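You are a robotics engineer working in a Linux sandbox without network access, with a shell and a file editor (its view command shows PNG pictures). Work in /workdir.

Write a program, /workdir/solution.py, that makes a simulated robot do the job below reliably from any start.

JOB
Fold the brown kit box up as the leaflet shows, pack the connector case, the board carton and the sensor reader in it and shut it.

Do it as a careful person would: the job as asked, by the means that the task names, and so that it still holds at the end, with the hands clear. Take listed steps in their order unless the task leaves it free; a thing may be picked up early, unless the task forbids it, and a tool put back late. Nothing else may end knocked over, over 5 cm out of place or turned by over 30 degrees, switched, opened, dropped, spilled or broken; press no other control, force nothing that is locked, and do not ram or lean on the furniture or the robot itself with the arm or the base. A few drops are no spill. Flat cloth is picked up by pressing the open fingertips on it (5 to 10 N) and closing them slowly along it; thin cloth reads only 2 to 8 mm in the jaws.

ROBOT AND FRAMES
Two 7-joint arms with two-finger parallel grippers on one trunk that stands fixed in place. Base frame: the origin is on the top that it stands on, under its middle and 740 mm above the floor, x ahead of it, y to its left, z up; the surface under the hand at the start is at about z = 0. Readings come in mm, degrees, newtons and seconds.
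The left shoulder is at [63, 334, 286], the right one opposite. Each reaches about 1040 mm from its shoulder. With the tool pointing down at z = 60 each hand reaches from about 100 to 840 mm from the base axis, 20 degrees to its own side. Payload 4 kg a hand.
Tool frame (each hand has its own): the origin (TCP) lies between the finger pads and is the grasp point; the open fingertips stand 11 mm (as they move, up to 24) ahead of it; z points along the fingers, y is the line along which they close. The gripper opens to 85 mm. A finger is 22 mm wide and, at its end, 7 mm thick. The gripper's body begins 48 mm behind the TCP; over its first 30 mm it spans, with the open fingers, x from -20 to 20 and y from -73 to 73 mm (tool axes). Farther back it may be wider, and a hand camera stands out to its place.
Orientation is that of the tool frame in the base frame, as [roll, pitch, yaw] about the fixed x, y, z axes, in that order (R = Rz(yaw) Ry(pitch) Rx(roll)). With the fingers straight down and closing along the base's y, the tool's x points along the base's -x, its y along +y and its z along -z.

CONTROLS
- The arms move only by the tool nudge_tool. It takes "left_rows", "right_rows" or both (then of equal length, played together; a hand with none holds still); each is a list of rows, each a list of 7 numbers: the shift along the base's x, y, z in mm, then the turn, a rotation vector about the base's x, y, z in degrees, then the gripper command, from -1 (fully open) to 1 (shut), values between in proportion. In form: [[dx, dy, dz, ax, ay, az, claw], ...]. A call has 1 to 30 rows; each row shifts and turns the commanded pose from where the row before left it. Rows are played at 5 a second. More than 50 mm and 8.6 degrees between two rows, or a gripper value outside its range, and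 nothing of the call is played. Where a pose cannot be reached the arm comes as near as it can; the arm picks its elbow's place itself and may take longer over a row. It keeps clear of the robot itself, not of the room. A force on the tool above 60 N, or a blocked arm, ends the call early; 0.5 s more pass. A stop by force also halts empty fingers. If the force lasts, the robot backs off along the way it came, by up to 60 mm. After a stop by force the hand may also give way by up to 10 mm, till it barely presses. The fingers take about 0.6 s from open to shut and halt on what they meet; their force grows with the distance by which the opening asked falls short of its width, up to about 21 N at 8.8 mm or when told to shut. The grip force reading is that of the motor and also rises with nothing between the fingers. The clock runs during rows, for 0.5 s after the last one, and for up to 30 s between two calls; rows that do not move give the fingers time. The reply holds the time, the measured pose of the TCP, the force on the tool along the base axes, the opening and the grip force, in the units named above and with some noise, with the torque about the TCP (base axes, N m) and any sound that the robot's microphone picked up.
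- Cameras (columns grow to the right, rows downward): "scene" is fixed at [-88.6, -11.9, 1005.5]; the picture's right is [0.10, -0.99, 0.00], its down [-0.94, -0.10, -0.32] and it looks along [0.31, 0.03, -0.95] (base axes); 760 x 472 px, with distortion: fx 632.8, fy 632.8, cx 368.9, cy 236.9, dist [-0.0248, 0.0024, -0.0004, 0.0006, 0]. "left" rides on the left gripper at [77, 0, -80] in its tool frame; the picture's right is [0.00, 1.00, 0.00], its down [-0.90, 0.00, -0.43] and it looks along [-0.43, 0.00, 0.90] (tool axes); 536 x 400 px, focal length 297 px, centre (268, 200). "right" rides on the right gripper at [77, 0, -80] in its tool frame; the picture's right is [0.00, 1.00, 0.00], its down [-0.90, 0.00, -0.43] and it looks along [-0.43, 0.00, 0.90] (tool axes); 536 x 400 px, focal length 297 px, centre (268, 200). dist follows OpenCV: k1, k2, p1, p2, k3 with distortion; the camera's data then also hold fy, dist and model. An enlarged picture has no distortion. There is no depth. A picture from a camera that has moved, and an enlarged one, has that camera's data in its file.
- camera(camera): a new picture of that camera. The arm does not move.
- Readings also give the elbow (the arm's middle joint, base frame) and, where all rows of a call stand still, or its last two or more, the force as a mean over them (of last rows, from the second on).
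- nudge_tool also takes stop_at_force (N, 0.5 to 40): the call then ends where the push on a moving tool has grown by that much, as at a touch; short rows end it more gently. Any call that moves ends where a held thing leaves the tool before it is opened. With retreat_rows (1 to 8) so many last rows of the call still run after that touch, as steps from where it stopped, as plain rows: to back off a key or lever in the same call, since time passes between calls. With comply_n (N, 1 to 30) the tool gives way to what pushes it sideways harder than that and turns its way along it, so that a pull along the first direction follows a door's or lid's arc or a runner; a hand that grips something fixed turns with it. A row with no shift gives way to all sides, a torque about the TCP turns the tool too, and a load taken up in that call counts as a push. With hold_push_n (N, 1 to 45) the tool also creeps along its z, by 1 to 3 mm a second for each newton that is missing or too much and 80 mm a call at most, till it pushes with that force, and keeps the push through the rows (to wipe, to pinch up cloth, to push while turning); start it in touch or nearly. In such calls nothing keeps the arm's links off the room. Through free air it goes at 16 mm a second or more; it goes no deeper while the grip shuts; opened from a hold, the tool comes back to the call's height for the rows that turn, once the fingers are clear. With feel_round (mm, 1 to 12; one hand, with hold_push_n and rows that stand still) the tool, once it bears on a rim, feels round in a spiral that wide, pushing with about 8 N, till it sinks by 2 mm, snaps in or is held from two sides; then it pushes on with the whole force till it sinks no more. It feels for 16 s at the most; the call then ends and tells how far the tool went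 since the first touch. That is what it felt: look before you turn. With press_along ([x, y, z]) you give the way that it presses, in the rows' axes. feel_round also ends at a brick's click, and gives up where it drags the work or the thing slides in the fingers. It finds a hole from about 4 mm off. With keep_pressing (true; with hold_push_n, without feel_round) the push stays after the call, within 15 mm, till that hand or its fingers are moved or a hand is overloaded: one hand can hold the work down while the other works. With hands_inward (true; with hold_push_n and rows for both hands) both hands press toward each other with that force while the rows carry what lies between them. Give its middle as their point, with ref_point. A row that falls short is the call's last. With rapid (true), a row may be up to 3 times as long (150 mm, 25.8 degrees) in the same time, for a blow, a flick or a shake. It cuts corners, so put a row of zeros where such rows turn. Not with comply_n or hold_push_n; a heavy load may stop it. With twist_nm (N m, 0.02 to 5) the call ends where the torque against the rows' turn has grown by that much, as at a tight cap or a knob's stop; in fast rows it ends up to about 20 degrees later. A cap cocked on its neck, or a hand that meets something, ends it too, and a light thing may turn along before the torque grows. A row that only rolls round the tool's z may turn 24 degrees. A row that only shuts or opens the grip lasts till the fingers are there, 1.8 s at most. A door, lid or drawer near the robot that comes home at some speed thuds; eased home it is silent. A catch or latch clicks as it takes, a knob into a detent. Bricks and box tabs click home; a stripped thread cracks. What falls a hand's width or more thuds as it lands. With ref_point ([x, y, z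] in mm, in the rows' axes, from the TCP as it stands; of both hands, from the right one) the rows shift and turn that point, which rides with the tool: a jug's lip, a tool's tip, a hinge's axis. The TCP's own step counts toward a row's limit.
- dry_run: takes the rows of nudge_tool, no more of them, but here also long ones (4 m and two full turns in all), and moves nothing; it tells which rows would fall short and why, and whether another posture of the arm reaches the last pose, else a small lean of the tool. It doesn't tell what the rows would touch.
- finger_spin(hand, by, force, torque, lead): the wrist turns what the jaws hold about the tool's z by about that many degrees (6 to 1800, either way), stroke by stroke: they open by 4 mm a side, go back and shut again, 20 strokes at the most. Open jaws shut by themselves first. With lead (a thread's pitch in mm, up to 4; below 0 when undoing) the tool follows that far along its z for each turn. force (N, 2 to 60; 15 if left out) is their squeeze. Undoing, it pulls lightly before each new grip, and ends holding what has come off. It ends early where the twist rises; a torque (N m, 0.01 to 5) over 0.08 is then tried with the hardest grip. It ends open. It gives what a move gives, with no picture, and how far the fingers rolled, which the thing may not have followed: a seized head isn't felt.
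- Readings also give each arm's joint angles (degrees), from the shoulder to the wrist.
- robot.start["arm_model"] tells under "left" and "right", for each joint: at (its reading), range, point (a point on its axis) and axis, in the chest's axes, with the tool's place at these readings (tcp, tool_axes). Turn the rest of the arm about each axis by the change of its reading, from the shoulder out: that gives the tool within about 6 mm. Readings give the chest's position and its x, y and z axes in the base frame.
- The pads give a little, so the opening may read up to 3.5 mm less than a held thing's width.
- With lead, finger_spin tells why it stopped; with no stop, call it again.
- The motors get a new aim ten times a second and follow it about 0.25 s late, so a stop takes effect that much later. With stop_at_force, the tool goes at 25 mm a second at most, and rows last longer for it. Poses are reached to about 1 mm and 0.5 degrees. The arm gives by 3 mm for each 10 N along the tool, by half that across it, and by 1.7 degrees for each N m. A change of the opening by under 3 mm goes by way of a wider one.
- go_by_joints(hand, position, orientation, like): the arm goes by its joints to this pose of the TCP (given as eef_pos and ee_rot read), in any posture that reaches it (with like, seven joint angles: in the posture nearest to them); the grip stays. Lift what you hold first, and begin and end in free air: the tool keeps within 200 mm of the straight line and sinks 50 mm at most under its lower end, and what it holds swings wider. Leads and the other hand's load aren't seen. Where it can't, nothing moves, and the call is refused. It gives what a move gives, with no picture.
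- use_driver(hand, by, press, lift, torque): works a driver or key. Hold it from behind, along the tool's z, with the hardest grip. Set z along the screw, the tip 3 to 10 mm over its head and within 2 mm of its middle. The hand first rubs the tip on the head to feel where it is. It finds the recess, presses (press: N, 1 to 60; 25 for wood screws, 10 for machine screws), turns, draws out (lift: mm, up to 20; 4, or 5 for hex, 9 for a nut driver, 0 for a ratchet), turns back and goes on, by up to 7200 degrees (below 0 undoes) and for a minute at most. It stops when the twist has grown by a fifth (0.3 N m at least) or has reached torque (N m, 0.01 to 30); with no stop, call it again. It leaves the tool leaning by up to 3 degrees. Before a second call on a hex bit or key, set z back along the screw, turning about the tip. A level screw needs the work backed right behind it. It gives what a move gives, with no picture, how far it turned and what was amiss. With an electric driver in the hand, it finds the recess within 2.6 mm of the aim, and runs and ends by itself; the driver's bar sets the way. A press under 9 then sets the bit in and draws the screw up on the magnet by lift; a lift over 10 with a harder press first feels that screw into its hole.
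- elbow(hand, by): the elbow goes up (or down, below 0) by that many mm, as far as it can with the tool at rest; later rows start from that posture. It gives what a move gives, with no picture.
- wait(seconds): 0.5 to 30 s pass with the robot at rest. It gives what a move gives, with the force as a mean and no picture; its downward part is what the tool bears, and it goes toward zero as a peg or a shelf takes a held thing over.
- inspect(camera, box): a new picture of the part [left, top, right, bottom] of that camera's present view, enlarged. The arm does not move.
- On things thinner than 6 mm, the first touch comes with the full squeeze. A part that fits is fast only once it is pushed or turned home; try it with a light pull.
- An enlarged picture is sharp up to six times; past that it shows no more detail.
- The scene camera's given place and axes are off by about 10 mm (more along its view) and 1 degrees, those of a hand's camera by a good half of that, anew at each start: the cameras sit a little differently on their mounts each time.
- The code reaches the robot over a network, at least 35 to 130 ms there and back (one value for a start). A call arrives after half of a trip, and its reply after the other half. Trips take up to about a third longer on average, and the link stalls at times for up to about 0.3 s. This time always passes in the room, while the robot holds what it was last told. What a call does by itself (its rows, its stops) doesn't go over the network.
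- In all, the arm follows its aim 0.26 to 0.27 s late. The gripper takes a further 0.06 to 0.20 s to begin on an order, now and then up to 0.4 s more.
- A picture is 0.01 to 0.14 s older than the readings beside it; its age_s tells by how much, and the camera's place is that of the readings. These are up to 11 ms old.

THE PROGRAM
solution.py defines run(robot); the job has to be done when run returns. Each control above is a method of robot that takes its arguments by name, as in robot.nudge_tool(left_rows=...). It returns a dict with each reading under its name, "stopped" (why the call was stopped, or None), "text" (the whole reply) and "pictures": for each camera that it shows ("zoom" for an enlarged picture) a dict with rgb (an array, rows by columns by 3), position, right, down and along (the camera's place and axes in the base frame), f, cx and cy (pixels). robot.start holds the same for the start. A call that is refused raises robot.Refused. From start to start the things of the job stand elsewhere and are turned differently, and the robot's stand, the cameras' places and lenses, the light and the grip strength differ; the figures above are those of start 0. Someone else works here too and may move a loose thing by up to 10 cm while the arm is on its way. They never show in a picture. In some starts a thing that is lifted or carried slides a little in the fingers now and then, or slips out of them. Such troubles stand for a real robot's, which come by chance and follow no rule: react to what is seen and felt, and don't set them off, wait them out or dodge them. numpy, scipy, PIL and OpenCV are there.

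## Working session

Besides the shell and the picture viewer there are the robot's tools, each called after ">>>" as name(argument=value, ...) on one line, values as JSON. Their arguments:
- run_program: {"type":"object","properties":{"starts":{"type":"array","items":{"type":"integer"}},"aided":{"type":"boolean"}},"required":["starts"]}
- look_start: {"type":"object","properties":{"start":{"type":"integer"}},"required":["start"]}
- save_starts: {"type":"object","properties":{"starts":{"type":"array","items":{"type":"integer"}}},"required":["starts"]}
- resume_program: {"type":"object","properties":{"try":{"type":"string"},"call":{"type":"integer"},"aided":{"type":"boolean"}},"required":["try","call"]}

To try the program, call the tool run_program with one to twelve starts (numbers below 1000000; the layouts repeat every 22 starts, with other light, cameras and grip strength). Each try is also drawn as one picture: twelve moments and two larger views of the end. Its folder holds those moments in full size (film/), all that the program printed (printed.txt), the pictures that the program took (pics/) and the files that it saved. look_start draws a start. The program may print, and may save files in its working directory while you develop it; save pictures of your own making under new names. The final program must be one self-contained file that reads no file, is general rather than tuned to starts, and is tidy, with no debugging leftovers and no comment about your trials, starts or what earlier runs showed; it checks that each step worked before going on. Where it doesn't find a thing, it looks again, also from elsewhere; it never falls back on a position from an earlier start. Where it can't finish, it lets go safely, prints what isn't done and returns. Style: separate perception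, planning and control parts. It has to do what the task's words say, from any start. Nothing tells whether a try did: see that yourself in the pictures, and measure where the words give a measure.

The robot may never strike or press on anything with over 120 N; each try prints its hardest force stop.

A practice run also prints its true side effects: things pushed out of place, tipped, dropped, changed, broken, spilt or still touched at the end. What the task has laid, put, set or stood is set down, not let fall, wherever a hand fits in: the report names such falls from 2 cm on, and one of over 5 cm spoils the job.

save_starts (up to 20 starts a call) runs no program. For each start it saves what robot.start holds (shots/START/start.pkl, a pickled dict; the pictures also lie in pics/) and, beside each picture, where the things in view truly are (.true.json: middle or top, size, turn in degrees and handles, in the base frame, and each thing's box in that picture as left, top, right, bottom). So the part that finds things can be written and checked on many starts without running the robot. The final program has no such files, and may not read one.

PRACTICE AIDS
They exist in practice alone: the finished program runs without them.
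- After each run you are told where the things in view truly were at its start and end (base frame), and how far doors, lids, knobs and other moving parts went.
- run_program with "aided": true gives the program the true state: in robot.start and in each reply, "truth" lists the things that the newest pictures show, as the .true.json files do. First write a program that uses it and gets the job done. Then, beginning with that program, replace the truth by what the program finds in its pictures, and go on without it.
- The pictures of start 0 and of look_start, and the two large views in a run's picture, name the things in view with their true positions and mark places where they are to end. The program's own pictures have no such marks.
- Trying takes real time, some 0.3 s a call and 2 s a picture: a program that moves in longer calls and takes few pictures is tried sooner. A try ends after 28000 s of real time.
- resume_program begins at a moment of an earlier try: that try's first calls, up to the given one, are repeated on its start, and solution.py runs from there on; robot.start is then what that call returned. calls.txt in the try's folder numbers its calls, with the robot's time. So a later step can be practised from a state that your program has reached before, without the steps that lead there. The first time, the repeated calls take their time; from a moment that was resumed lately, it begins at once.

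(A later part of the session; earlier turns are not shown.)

```bash
cd /workdir && ls && wc -l fin/*.py && cat mkfin.sh
```

```text
cal052.pkl
chk.py
data.py
dev
dev_bak_051
dry.sh
ex.sh
exp
exr.sh
fake.py
fin
fin_ctx8
geo0.py
last.sh
lay.py
meanblank.npy
mk.sh
mkexp.sh
mkfin.sh
mont.py
off.py
old
pics
roll.py
runs
s_ear.py
s_ear2.py
s_lid.py
search.py
sec.sh
shots
solution.py
start0
sum.sh
t1.py
t2.py
t3.py
t4.py
t5.py
t5b.py
t6.py
t7.py
t8.py
t9.py
t_cache.py
t_cross.py
t_item.py
t_look.py
t_scan.py
t_scan2.py
t_tab.py
t_tpl.py
t_try.py
v
vis.py
  176 fin/a_geom.py
  468 fin/b_see.py
  238 fin/c_arm.py
  211 fin/d_plan.py
  151 fin/e_rig.py
  344 fin/f_skills.py
  236 fin/g_job.py
   83 fin/x_dev.py
   10 fin/y_aided.py
   21 fin/y_log.py
 1938 total
#!/bin/bash
# mkfin.sh [extra pieces]: OUT=file overrides solution.py
cd /workdir/fin; O=${OUT:-/workdir/solution.py}; cat [a-g]_*.py "$@" > $O; python3 -c "import ast;ast.parse(open('$O').read())"
```

```bash
cd /workdir && cat fin/a_geom.py
```

```text
"""Fold the brown kit box, pack the connector case, the board carton and the sensor reader, and shut it.

Parts: geometry, perception, planning, control, and the job made of them.  Lengths are in mm, angles in degrees.
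"""
import contextlib
import functools
import itertools
import re
from collections import namedtuple

import cv2
import numpy as np
from scipy.optimize import least_squares
from scipy.spatial.transform import Rotation

# --------------------------------------------------------------------------
# Geometry
# --------------------------------------------------------------------------

HANDS = LEFT, RIGHT = "left", "right"
UP = np.array([0.0, 0.0, 1.0])
PAD_HALF_WIDTH, PAD_THICKNESS, FULL_OPENING, MAX_ROWS = 11.0, 6.5, 85.0, 30

Pose = namedtuple("Pose", "p R w")  # TCP, tool axes, opening


class Fault(Exception):
    """A step did not go as planned."""


def unit(v):
    v = np.asarray(v, float)
    return v / np.linalg.norm(v, axis=-1, keepdims=True)


def polar(radius, degrees):
    return radius * np.cos(np.radians(degrees)), radius * np.sin(np.radians(degrees))


def heading(degrees):
    return np.array([*polar(1.0, degrees), 0.0])


def azimuth(v):
    return float(np.degrees(np.arctan2(v[1], v[0])))


def wrap(degrees, period=360.0):
    return (degrees + period / 2) % period - period / 2


def turn(rotation_vector):
    """Matrix of a rotation vector."""
    return cv2.Rodrigues(np.radians(np.asarray(rotation_vector, float)))[0]


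def turn_vector(R):
    return Rotation.from_matrix(R).as_rotvec(degrees=True)


def other(hand):
    return LEFT if hand == RIGHT else RIGHT


def tool_axes(cam, lean=(0.0, 0.0)):
    """Fingers down, camera side toward azimuth cam, wrist leaning by the level vector lean."""
    x = heading(cam)
    return turn([-lean[1], lean[0], 0.0]) @ np.column_stack([x, np.cross(-UP, x), -UP])


def cam_and_lean(R):
    """The inverse of tool_axes."""
    back = -R[:, 2]
    flat = np.hypot(back[0], back[1])
    lean = back[:2] * (np.degrees(np.arctan2(flat, back[2])) / max(flat, 1e-9))
    return azimuth(turn([lean[1], -lean[0], 0.0]) @ R[:, 0]), lean


def finger_length(opening):
    """How far the fingertips stand ahead of the TCP."""
    return float(np.interp(opening, [0, 10, 20, 30, 42, 55, 65, 75, 85],
                           [24, 24, 23.7, 23, 21.7, 19.6, 17.3, 14.5, 11]))


def tip_pose(point, R, w=0.0, offset=0.0):
    """The fingertips' middle (plus offset along tool y) over point, their lowest corner at its height."""
    p = np.asarray(point, float) - R @ [0.0, offset, finger_length(w)]
    drop = PAD_HALF_WIDTH * abs(R[2, 0]) + (w / 2 + PAD_THICKNESS) * abs(R[2, 1]) - finger_length(w) * R[2, 2]
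    return Pose(np.array([p[0], p[1], point[2] + drop]), R, w)


def raised(pose, by):
    return pose._replace(p=pose.p + by * UP)


class Frame:
    """Level axes u, v of a thing on the bench; yaw is the azimuth of u."""

    def __init__(self, x, y, yaw):
        self.centre, self.yaw = np.array([x, y, 0.0]), float(yaw)
        self.axes = np.column_stack([heading(yaw), heading(yaw + 90), UP])

    def world(self, points):
        return self.centre + np.asarray(points, float) @ self.axes.T

    def local(self, points):
        return (np.asarray(points, float) - self.centre) @ self.axes

    def place(self, pose):
        """A pose given in these axes, in the base frame."""
        return Pose(self.world(pose.p), self.axes @ pose.R, pose.w)

    def tip(self, point, cam, lean=(0.0, 0.0), w=0.0):
        return self.place(tip_pose(point, tool_axes(cam, lean), w))

    def toward(self, goal, t):
        centre = self.centre + t * (goal.centre - self.centre)
        return Frame(centre[0], centre[1], self.yaw + t * wrap(goal.yaw - self.yaw))

    def apart(self, frame, radius):
        """How far a point at that radius may lie from its place in the other frame."""
        return np.linalg.norm(self.centre - frame.centre) + radius * np.radians(abs(wrap(self.yaw - frame.yaw)))


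# The blank, with v toward the lid.  It is worked with u pointing away from the robot, hence "far" and "near".
CARD, CREASE_Z = 3.0, 1.5
BASE_U, BASE_V, SIDE_V, WALL, LID_U, LID_V = 76.5, 56.6, 53.3, 39.0, 72.0, 198.7
SIDES = {"far": 1, "near": -1}
ENDS = {"back": 1, "front": -1}

Panel = namedtuple("Panel", "parent hinge out outline")  # out: azimuth from the hinge to the free edge


def mirrored(half):
    return half + [(-u, v) for u, v in half[::-1]]


def blank_panels():
    panels = {
        "base": Panel(None, None, None, mirrored([(BASE_U, -BASE_V), (BASE_U, BASE_V)])),
        "front wall": Panel("base", (0, -BASE_V), -90, mirrored([(76.5, -BASE_V), (76.5, -96)])),
        "wall top": Panel("front wall", (0, -96), -90, mirrored([(73.3, -96), (73.3, -103)])),
        "inner wall": Panel("wall top", (0, -103), -90, mirrored([(73.3, -103), (70.3, -138.3)])),
        "back wall": Panel("base", (0, BASE_V), 90, mirrored([(76.5, BASE_V), (76.5, 95.6)])),
        "lid": Panel("back wall", (0, 95.6), 90, mirrored([(72.7, 95.6), (72.7, 199.5)])),
        "flap": Panel("lid", (0, LID_V), 90, mirrored([(67, LID_V), (55.6, 229.7)]))}
    for side, s in SIDES.items():
        def flipped(outline):
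            return [(s * u, v) for u, v in outline]
        panels[f"{side} side"] = Panel("base", (s * BASE_U, 0), 90 - 90 * s, flipped(
            [(BASE_U, -SIDE_V), (115.5, -SIDE_V), (115.5, SIDE_V), (BASE_U, SIDE_V)]))
        panels[f"{side} wing"] = Panel("lid", (s * LID_U, 0), 90 - 90 * s, flipped(
            [(LID_U, 101), (84, 107.8), (95, 119.8), (102.7, 138.5), (102.7, 180.9), (LID_U, 192.1)]))
        for end, t in ENDS.items():
            reach = 99.7 if t > 0 else 102.7
            panels[f"{side} {end} ear"] = Panel(f"{side} side", (0, t * SIDE_V), 90 * t, flipped(
                [(79.5, t * SIDE_V), (113.6, t * SIDE_V), (113.6, t * (reach - 20)), (103, t * reach), (79.5, t * reach)]))
    return panels


PANELS = blank_panels()
BLANK_CORNERS = np.array([(u, v, 0.0) for panel in PANELS.values() for u, v in panel.outline])


def placements(frame, angles):
    """Rotation and shift that take each panel from the flat blank to its place."""
    placed = {"base": (frame.axes, frame.centre)}
    for name, panel in list(PANELS.items())[1:]:
        R, t = placed[panel.parent]
        fold, hinge = turn(heading(panel.out - 90) * angles[name]), np.array([*panel.hinge, CREASE_Z])
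        placed[name] = R @ fold, t + R @ (hinge - fold @ hinge)
    return placed


ITEM_HEIGHT = 17.0
ITEMS = {"connector case": (32.0, 70.0), "board carton": (48.0, 62.0), "sensor reader": (28.0, 66.0)}
```

```bash
cd /workdir && cat fin/b_see.py
```

```text
# --------------------------------------------------------------------------
# Perception
# --------------------------------------------------------------------------

BENCH = (-60.0, 400.0, -480.0, 560.0)  # where the things may lie: x from, x to, y from, y to
CARD_TINT = 0.3  # by how much log(red / blue) of card exceeds that of the bench
MOUNT_DOUBT = np.array([5.0, 5.0, 10.0, 0.7, 0.7, 0.7])  # of a camera's place and axes


class View:
    """One picture of a hand's camera, with the robot's body as spheres at that moment."""

    def __init__(self, hand, picture, body):
        self.hand = hand
        self.raw = self.rgb = cv2.GaussianBlur(np.asarray(picture["rgb"], np.float32), (0, 0), 0.7) + 2
        self.given = (np.array(picture["position"], float),
                      np.array([picture["right"], picture["down"], picture["along"]], float))
        self.f, self.middle = float(picture["f"]), np.array([picture["cx"], picture["cy"]], float)
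        self.size = np.array(self.rgb.shape[1::-1])
        self.mount(np.zeros(6))
        self.body = body[np.linalg.norm(body[:, :3] - self.position, axis=1) > body[:, 3] + 12]

    def balance(self, bench_colour):
        """Scale the colours so that the bench is grey."""
        self.rgb = self.raw / np.float32(bench_colour)
        self.logs = np.log(self.rgb + 6)

    def mount(self, correction):
        position, axes = self.given
        self.position, self.axes = position + correction[:3] @ axes, turn(correction[3:]) @ axes

    def project(self, points):
        local = (points - self.position) @ self.axes.T
        return self.middle + self.f * local[..., :2] / np.maximum(local[..., 2:], 1.0)

    def rays(self, pixels):
        flat = (pixels - self.middle) / self.f
        return unit(np.concatenate([flat, np.ones_like(flat[..., :1])], axis=-1) @ self.axes)

    def at_height(self, pixels, z):
        rays = self.rays(pixels)
        return self.position + rays * (z - self.position[2]) / np.minimum(rays[..., 2:], -1e-3)

    def sample(self, image, pixels):
        where = (pixels.reshape(len(pixels), -1, 2) - 0.5).astype(np.float32)
        values = cv2.remap(image, where, None, cv2.INTER_LINEAR, borderMode=cv2.BORDER_REPLICATE)
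        return values.reshape(pixels.shape[:-1] + image.shape[2:])

    def shows(self, points, border=4):
        """Which points lie in the picture and not behind the robot."""
        pixels = self.project(points)
        inside = ((pixels > border) & (pixels < self.size - border)).all(axis=1)
        offsets = points[inside] - self.position
        distance = np.linalg.norm(offsets, axis=1, keepdims=True)
        centres = self.body[:, :3] - self.position
        along = offsets / distance @ centres.T
        hidden = (along > 0) & (along < distance) & ((centres ** 2).sum(axis=1) - along ** 2 < self.body[:, 3] ** 2)
        inside[inside] = ~hidden.any(axis=1)
        return inside

    def from_above(self, image, grid):
        """The image at a grid of points, and where it tells anything."""
        return self.sample(image, self.project(grid)), self.shows(grid.reshape(-1, 3)).reshape(grid.shape[:2])


def bench_grid(step, z):
    x, y = np.meshgrid(np.arange(*BENCH[:2], step), np.arange(*BENCH[2:], step), indexing="ij")
    return np.dstack([x, y, np.full_like(x, z)])


def bench_colour(views):
    """The colour, with blue at 1, of what covers most of the bench's middle and is less red than card."""
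    grid = bench_grid(10.0, 0.0)[12:-3, 15:-14]
    colours = np.vstack([colour[shown] for colour, shown in (view.from_above(view.raw, grid) for view in views)])
    colours = colours / colours[:, 2:]
    low, high = np.percentile(colours[:, 0], [25, 45])
    return np.median(colours[(colours[:, 0] >= low) & (colours[:, 0] <= high)], axis=0)


def redness(rgb):
    """0 for the bench, 1 for card."""
    return np.log(rgb[..., 0] / rgb[..., 2]) / CARD_TINT


class Prism:
    """A convex outline with a height: its bounding planes, and points along its edges with their direction."""

    def __init__(self, outline, height, spacing):
        corners = np.array([(u, v, 0.0) for u, v in outline])
        self.height = height
        points, directions, planes = [], [], [(0, 0, -1, 0), (0, 0, 1, height)]
        for a, b in zip(corners, np.roll(corners, -1, axis=0)):
            count = int(np.linalg.norm(b - a) / spacing)
            points += list(np.linspace(a, b, 2 * count + 1)[1::2])
            directions += [unit(b - a)] * count
            normal = np.cross(unit(b - a), UP)
            normal *= np.sign(normal @ (a - corners.mean(axis=0)))
            planes.append((*normal, normal @ a))
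        self.planes = np.array(planes, float)
        self.points = np.vstack([points, points + height * UP])
        self.directions = np.vstack([directions, directions])

    def hit(self, placement, origin, rays):
        """How far along each ray it is met; infinite where it is not."""
        R, t = placement
        room = self.planes[:, 3] - self.planes[:, :3] @ ((origin - t) @ R)
        rate = rays @ R @ self.planes[:, :3].T
        at = room / np.where(np.abs(rate) < 1e-9, 1e-9, rate)
        enter, leave = np.where(rate < 0, at, -np.inf).max(axis=1), np.where(rate >= 0, at, np.inf).min(axis=1)
        return np.where((enter < leave) & (leave > 0), enter, np.inf)


PRISMS = {name: Prism(panel.outline, CARD, 5.0) for name, panel in PANELS.items()}


def crease_at(name, point):
    """The panel whose crease runs through a point of this one's edge; None where that edge is cut."""
    for each, panel in PANELS.items():
        if panel.parent and name in (each, panel.parent) and abs((point[:2] - panel.hinge) @ heading(panel.out)[:2]) < 1:
            return each
    return None


EDGE_CREASES = [crease_at(name, point) for name, prism in PRISMS.items() for point in prism.points]


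def edge_normals(view, points, directions):
    """Pixels of points on edges, and the edges' normals in the picture."""
    pixels = view.project(points)
    return pixels, unit((view.project(points + directions) - pixels)[:, ::-1] * [1, -1] + 1e-9)


def edge_contrast(view, pixels, normals):
    """From 0 for no edge to 1 for a clear one."""
    across = view.sample(view.logs, pixels + 1.2 * normals) - view.sample(view.logs, pixels - 1.2 * normals)
    return np.tanh(np.abs(across).sum(axis=-1) / 0.6)


class Shape:
    """The box in one state: the points along its edges and what a ray meets of it."""

    def __init__(self, frame, angles):
        self.angles, self.placed = angles, placements(frame, angles)
        parts = [(prism, *self.placed[name]) for name, prism in PRISMS.items()]
        self.points = np.vstack([prism.points @ R.T + t for prism, R, t in parts])
        self.directions = np.vstack([prism.directions @ R.T for prism, R, _ in parts])

    def depth(self, view, pixels):
        rays = view.rays(pixels)
        return np.min([prism.hit(self.placed[name], view.position, rays) for name, prism in PRISMS.items()], axis=0)

    def bares(self, view, points):
        """Which points are hidden neither by the robot nor by the card."""
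        shown = view.shows(points)
        distance = np.linalg.norm(points[shown] - view.position, axis=1)
        shown[shown] = self.depth(view, view.project(points[shown])) > distance - 0.7
        return shown

    def agreement(self, views):
        """The edges that the pictures show where they should, less those that they do not; creases count by their bend."""
        weights = np.array([min(abs(self.angles[name]) / 180, 0.3) if name else 1.0 for name in EDGE_CREASES])
        total = 0.0
        for view in views:
            seen = self.bares(view, self.points)
            if seen.any():
                total += weights[seen] @ (edge_contrast(view, *edge_normals(view, self.points[seen], self.directions[seen])) - 0.45)
        return total

    def silhouette(self, view):
        """Indices, pixels and outward normals of the edge points that stand out against the bench."""
        index = np.flatnonzero(view.shows(self.points))
        pixels, normals = edge_normals(view, self.points[index], self.directions[index])
        free = [np.isinf(self.depth(view, pixels + 0.05 * sign * normals)) for sign in (1, -1)]
        normals[free[1]] *= -1
        keep = free[0] != free[1]
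        for distance in (2.5, 5.0):
            keep &= np.isinf(self.depth(view, pixels + distance * normals))
        return index[keep], pixels[keep], normals[keep]


def profiles(view, image, pixels, normals, reach):
    """The image along each normal in half pixels, averaged across it, and those offsets."""
    offsets = np.arange(-reach, reach + 0.25, 0.5)
    lines = pixels[:, None] + offsets[:, None] * normals[:, None]
    across = normals[:, None, ::-1] * [1, -1]
    return np.mean([view.sample(image, lines + k * across) for k in (-1.5, 0, 1.5)], axis=0), offsets


def card_edges(view, pixels, normals, reach):
    """How far along each normal the card gives way to the bench, and whether it does so clearly."""
    colour, offsets = profiles(view, view.rgb, pixels, normals, reach + 3)
    brown, red = colour[..., 0] - colour[..., 2], redness(colour)
    drop = brown[:, 4:-8] - brown[:, 8:-4]
    step = (red[:, :-12] > 0.55) & (red[:, 12:] < 0.45)
    offsets = offsets[6:-6]
    score = np.where(step, drop, 0) * np.exp(-(offsets / (1.5 * reach)) ** 2)
    rows, k = np.arange(len(pixels)), score[:, 1:-1].argmax(axis=1) + 1
    before, peak, after = drop[rows, k - 1], drop[rows, k], drop[rows, k + 1]
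    fine = np.clip(0.5 * (after - before) / np.maximum(2 * peak - before - after, 1e-3), -1, 1)
    return offsets[k] + 0.5 * fine, score[rows, k] > 0


def search_box(views, angles):
    """The place where the box's plan covers the most card and the least bench."""
    step, half = 4.0, 62
    grid = bench_grid(step, CARD)
    votes, counts = np.zeros(grid.shape[:2]), np.zeros(grid.shape[:2])
    for view in views:
        colour, shown = view.from_above(view.rgb, grid)
        votes += shown * np.clip(4 * redness(colour) - 2, -1, 1)
        counts += shown
    card = (votes / np.maximum(counts, 1)).astype(np.float32)
    best = -np.inf, None
    for yaw in range(-180, 180, 3):
        plan = np.zeros((2 * half + 1, 2 * half + 1), np.float32)
        for name, (R, t) in placements(Frame(0, 0, yaw), angles).items():
            corners = np.array([(u, v, CREASE_Z) for u, v in PANELS[name].outline]) @ R.T + t
            cv2.fillConvexPoly(plan, np.int32((corners[:, 1::-1] / step + half) * 16), 1.0, shift=4)
        score = cv2.filter2D(card, -1, plan, borderType=cv2.BORDER_CONSTANT)
        i, j = np.unravel_index(score.argmax(), score.shape)
        if score[i, j] > best[0]:
            best = score[i, j], Frame(*grid[i, j, :2], yaw)
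    return best[1]


Fit = namedtuple("Fit", "frame found support")  # how many points of the silhouette are where they should be, and what share


def fit_box(views, mounts, frame, angles, reaches, calibrate=False):
    """Move the box and, if asked, the cameras till its silhouettes lie on card edges."""
    x = prior = np.r_[frame.centre[:2], frame.yaw]
    spread, own = np.array([30.0, 30.0, 10.0]), Shape(Frame(0, 0, 0), angles).points
    if calibrate:
        x, prior, spread = np.r_[x, mounts[LEFT], mounts[RIGHT]], np.r_[x, np.zeros(12)], np.r_[spread, MOUNT_DOUBT, MOUNT_DOUBT]

    def state(x):
        if calibrate:
            mounts.update({LEFT: x[3:9].copy(), RIGHT: x[9:].copy()})
        for view in views:
            view.mount(mounts[view.hand])
        return Frame(*x[:3])

    def misses(x, matches):
        points = state(x).world(own)
        return np.concatenate([((view.project(points[index]) - found) * normals).sum(axis=1)
                               for view, index, found, normals in matches])

    def cost(x, matches, scale):
        miss = misses(x, matches)
        return np.r_[0.5 * np.sign(miss) * scale * np.sqrt(np.log1p((miss / scale) ** 2)), (x - prior) / spread]

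    for reach in reaches:
        shape, matches, total = Shape(state(x), angles), [], 0
        for view in views:
            index, pixels, normals = shape.silhouette(view)
            if len(index):
                offsets, clear = card_edges(view, pixels, normals, reach)
                matches.append((view, index[clear], (pixels + offsets[:, None] * normals)[clear], normals[clear]))
                total += len(index)
        if sum(len(match[1]) for match in matches) < 10:
            return Fit(frame, 0, float(total < 25))
        x = least_squares(cost, x, x_scale=spread, max_nfev=6, args=(matches, max(0.6, reach / 5))).x
    found = int((np.abs(misses(x, matches)) < 2.5).sum())
    return Fit(state(x), found, found / total)


def fit_angles(views, frame, seeds, names):
    """From the best of some guesses, turn these panels in turn to where the pictures bear them out best."""
    def merit(angles):
        doubt = min(sum(min(abs(angles[name] - seed[name]), 25) for name in names) for seed in seeds)
        return Shape(frame, angles).agreement(views) - 0.25 * doubt
    best = max(seeds, key=merit)
    for step in (5, 2):
        for name in names:
            lowest = -60 if name.endswith(" ear") else 0
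            choices = range(lowest, 106, step) if step > 2 else best[name] + np.arange(-4, 5, step)
            best = max([best] + [{**best, name: float(angle)} for angle in choices], key=merit)
    return best


Face = namedtuple("Face", "body label band band_colour hue")  # label: half sizes; band: its width; hue: channel, over, by
FACES = {"connector case": Face((40, 85, 170), (13.3, 29.0), 7.8, (60, 70, 85), (2, 0, 0.4)),
         "board carton": Face((195, 195, 195), (18.0, 27.0), 10.7, (65, 150, 90), (1, 0, 0.3)),
         "sensor reader": Face((35, 35, 35), (10.7, 24.5), 6.4, (175, 65, 60), (0, 1, 0.55))}


def item_marks(views, name):
    """Places that show the item's own colour, those that show most of it first."""
    channel, over, by = FACES[name].hue
    marks = []
    for view in views:
        excess = view.logs[..., channel] - view.logs[..., over]
        mask = (excess > by) & (view.logs[..., channel] > view.logs[..., 3 - channel - over] + 0.05)
        _, _, stats, centres = cv2.connectedComponentsWithStats(mask.astype(np.uint8))
        places = view.at_height(centres[1:] + 0.5, ITEM_HEIGHT + CARD / 2)
        areas = stats[1:, 4] * (np.linalg.norm(places - view.position, axis=1) / view.f) ** 2
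        for place, area, shown in zip(places, areas, view.shows(places, 0)):
            if shown and 8 < area < 4000 and BENCH[0] < place[0] < BENCH[1] and BENCH[2] < place[1] < BENCH[3]:
                marks.append((place, area))
    groups = []
    while marks:
        first = max(marks, key=lambda mark: mark[1])[0]
        near = [mark for mark in marks if np.linalg.norm(mark[0] - first) < 50]
        marks = [mark for mark in marks if np.linalg.norm(mark[0] - first) >= 50]
        groups.append((np.average([place for place, _ in near], 0, [area for _, area in near]), sum(a for _, a in near)))
    return [place for place, _ in sorted(groups, key=lambda group: -group[1])]


def item_points(name, frame, z, inset=0.0):
    """A grid over an item's plan at that height."""
    width, length = np.array(ITEMS[name]) / 2 - inset
    return frame.world([(u, v, z) for u in np.linspace(-width, width, 4) for v in np.linspace(-length, length, 7)])


def detail(logs):
    """Brightness and hue of a picture, without its grain and its shadows."""
    parts = logs @ np.float32([[1 / 3, 2, 1], [1 / 3, -2, 1], [1 / 3, 0, -2]])
    return np.tanh(3 * (cv2.GaussianBlur(parts, (0, 0), 1.3) - cv2.GaussianBlur(parts, (0, 0), 3.2)))


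@functools.lru_cache(maxsize=300)
def face_pattern(name, yaw):
    """The detail of an item's top, a mm to the pixel, and its mask."""
    face, (width, length) = FACES[name], np.array(ITEMS[name]) / 2
    x, y = np.mgrid[-40:41, -40:41]
    u, v, _ = np.moveaxis(Frame(0, 0, yaw).local(np.dstack([x, y, 0 * x])), 2, 0)
    (a, b), logs = face.label, np.zeros((*x.shape, 3)) + np.log(np.add(face.body, 130) / 2)
    body, label, band = (-width, width, -length, length), (-a, a, -b, b), (-a, face.band - a, -b, b)
    barcode = 0.3 * a, 0.73 * a, -0.82 * b, 0.1 * b
    for (left, right, low, high), colour in ((body, face.body), (label, 205), (band, face.band_colour), (barcode, 120)):
        cover = np.clip(np.minimum.reduce([u - left, right - u, v - low, high - v]) + 0.5, 0, 1)[..., None]
        logs += cover * (np.log(colour) - logs)
    mask = np.float32((np.abs(u) < width - 1) & (np.abs(v) < length - 1))
    return detail(np.float32(logs)) * mask[..., None], mask


def fit_item(views, shape, name, near, floor):
    """The frame, with v along its length, in which an item's top matches the pictures best, and that likeness."""
    x, y = np.mgrid[-76:77, -76:77]
    grid = np.dstack([near[0] + x, near[1] + y, np.full(x.shape, floor + ITEM_HEIGHT)])
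    total, weight, coarse = np.zeros(grid.shape), np.full(x.shape, 1e-9), grid[::4, ::4]
    for view in views:
        bare = np.float32(shape.bares(view, coarse.reshape(-1, 3))).reshape(coarse.shape[:2])
        share = cv2.resize(bare, x.shape) * (200 / np.linalg.norm(near - view.position)) ** 3
        total += share[..., None] * detail(view.sample(view.logs, view.project(grid)))
        weight += share
    seen = np.float32(total / weight[..., None])
    best = -np.inf, Frame(near[0], near[1], 0.0)
    for turns in (np.arange(0, 360, 6), np.arange(-3, 4)):
        for yaw in best[1].yaw + turns:
            pattern, mask = face_pattern(name, yaw)
            power = cv2.matchTemplate((seen ** 2).sum(axis=2), mask, cv2.TM_CCORR) + 20
            likeness = cv2.matchTemplate(seen, pattern, cv2.TM_CCORR) / np.sqrt(power * (pattern ** 2).sum())
            i, j = np.unravel_index(likeness.argmax(), likeness.shape)
            if likeness[i, j] > best[0]:
                best = likeness[i, j], Frame(*grid[i + 40, j + 40, :2], yaw)
    return best[::-1]


LEAFLET_LEAN, LEAFLET_HALF_WIDTH = 35.0, 210.0


def find_leaflet(views):
    """The frame of the leaflet's foot: the nearest long straight edge beyond the things; u points away from the robot."""
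    depth, along = np.meshgrid(np.arange(355.0, 450.0), np.arange(-420.0, 480.0, 6.0), indexing="ij")
    found = []
    for yaw in np.arange(-16, 16.5, 1.0):
        grid = Frame(0, 0, yaw).world(np.dstack([depth, along, np.ones_like(depth)]))
        edges, counts = np.zeros(depth.shape), np.zeros(depth.shape)
        for view in views:
            logs, shown = view.sample(view.logs, view.project(grid)), view.shows(grid[30])
            step = np.abs(cv2.blur(logs[4:] - logs[:-4], (3, 1))).sum(axis=2)
            edges[2:-2] += np.tanh(step / 0.25) * shown
            counts += shown
        edges = np.where(counts > 0, edges / np.maximum(counts, 1), 0.35)
        score = cv2.blur(edges, (int(LEAFLET_HALF_WIDTH / 3), 1), borderType=cv2.BORDER_CONSTANT)
        i, j = np.unravel_index(score.argmax(), score.shape)
        found.append((score[i, j], Frame(*grid[i, j, :2], yaw)))
    return max(found, key=lambda entry: entry[0])[::-1]


def find_bench_end(views):
    """The y of the bench's left end, which is the first edge to run all the way beyond the left arm; or None."""
    x, y = np.meshgrid(np.arange(150.0, 350.0, 8.0), np.arange(390.0, 640.0, 2.0), indexing="ij")
    strong = seen = 0
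    for view in views:
        logs, shown = view.from_above(view.logs, np.dstack([x, y, np.zeros_like(x)]))
        both = shown[:, 3:] & shown[:, :-3]
        strong = strong + (both & (np.abs(logs[:, 3:] - logs[:, :-3]).sum(axis=2) > 0.3)).sum(axis=0)
        seen = seen + both.sum(axis=0)
    edges = np.flatnonzero(strong > 0.5 * seen + 2)
    return float(y[0, edges[0] + 3]) if len(edges) else None


class Sight:
    """What the pictures have told of the things."""

    def __init__(self):
        self.mounts, self.colours = {hand: np.zeros(6) for hand in HANDS}, {}
        self.box, self.angles, self.items = None, dict.fromkeys(PANELS, 0.0), dict.fromkeys(ITEMS)

    def adjusted(self, views):
        for view in views:
            if view.hand not in self.colours:
                self.colours[view.hand] = bench_colour([each for each in views if each.hand == view.hand])
            view.balance(self.colours[view.hand])
            view.mount(self.mounts[view.hand])
        return views

    def floor(self, point):
        return CARD if off_card(self.box, self.angles, point) < 0 else 0.0

    def guesses(self, outcomes):
        """The angles that the box may have after a step with one of these outcomes, or with none."""
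        return [{**self.angles, **outcome} for outcome in outcomes] + [self.angles]

    def find_box(self, views, outcomes):
        """Search the whole bench for the box; the first sight of it also shows how the cameras sit."""
        guesses = self.guesses(outcomes)
        fits = [fit_box(views, self.mounts, near, angles, (16, 10, 5, 3, 3), calibrate=not self.box)
                for angles in guesses for near in (search_box(views, angles), self.box) if near]
        return self.follow_box(views, outcomes, max(fits, key=lambda fit: fit.found * fit.support).frame)

    def follow_box(self, views, outcomes, near):
        """Measure the box near a place, and the panels that were worked on; tell whether it is there."""
        guesses = self.guesses(outcomes)
        fit = max((fit_box(views, self.mounts, near, angles, (14, 8, 4, 3)) for angles in guesses),
                  key=lambda fit: fit.found * fit.support)
        angles = fit_angles(views, fit.frame, guesses, [name for name in PANELS if any(name in each for each in outcomes)])
        fit = fit_box(views, self.mounts, fit.frame, angles, (4, 3))
        if fit.support < 0.65 or fit.found < 50:
            return False
        self.box, self.angles = fit.frame, angles
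        return True

    def has_moved(self, views):
        fit = fit_box(views, self.mounts, self.box, self.angles, (8, 4))
        return fit.support < 0.45 or fit.found > 40 and fit.frame.apart(self.box, 100) > 6

    def measure_item(self, views, name, near):
        return fit_item(views, Shape(self.box, self.angles), name, near, self.floor(near))

    def follow_item(self, views, name):
        """Measure an item where it was or where its colour shows; forget its place if that is in full view and empty."""
        known = self.items[name]
        fits = [self.measure_item(views, name, near) for near in ([known.centre] if known else []) + item_marks(views, name)[:3]]
        frame, likeness = max(fits, key=lambda fit: fit[1], default=(None, 0))
        if likeness > 0.52:
            self.items[name] = frame
        elif known and likeness < 0.4:
            top = item_points(name, known, self.floor(known.centre) + ITEM_HEIGHT)
            if any(Shape(self.box, self.angles).bares(view, top).all() for view in views):
                self.items[name] = None

    def follow_items(self, views):
        """Tell which items have no known place."""
        for name in ITEMS:
            self.follow_item(views, name)
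        return [name for name, frame in self.items.items() if frame is None]


def off_card(frame, angles, point):
    """How far a point is from the plan of the panels that lie flat."""
    at = tuple(frame.local(point)[:2].tolist())
    flat = [name for name, (R, _) in placements(frame, angles).items() if R[2, 2] > 0.97]
    return min(-cv2.pointPolygonTest(np.float32(PANELS[name].outline), at, True) for name in flat)
```

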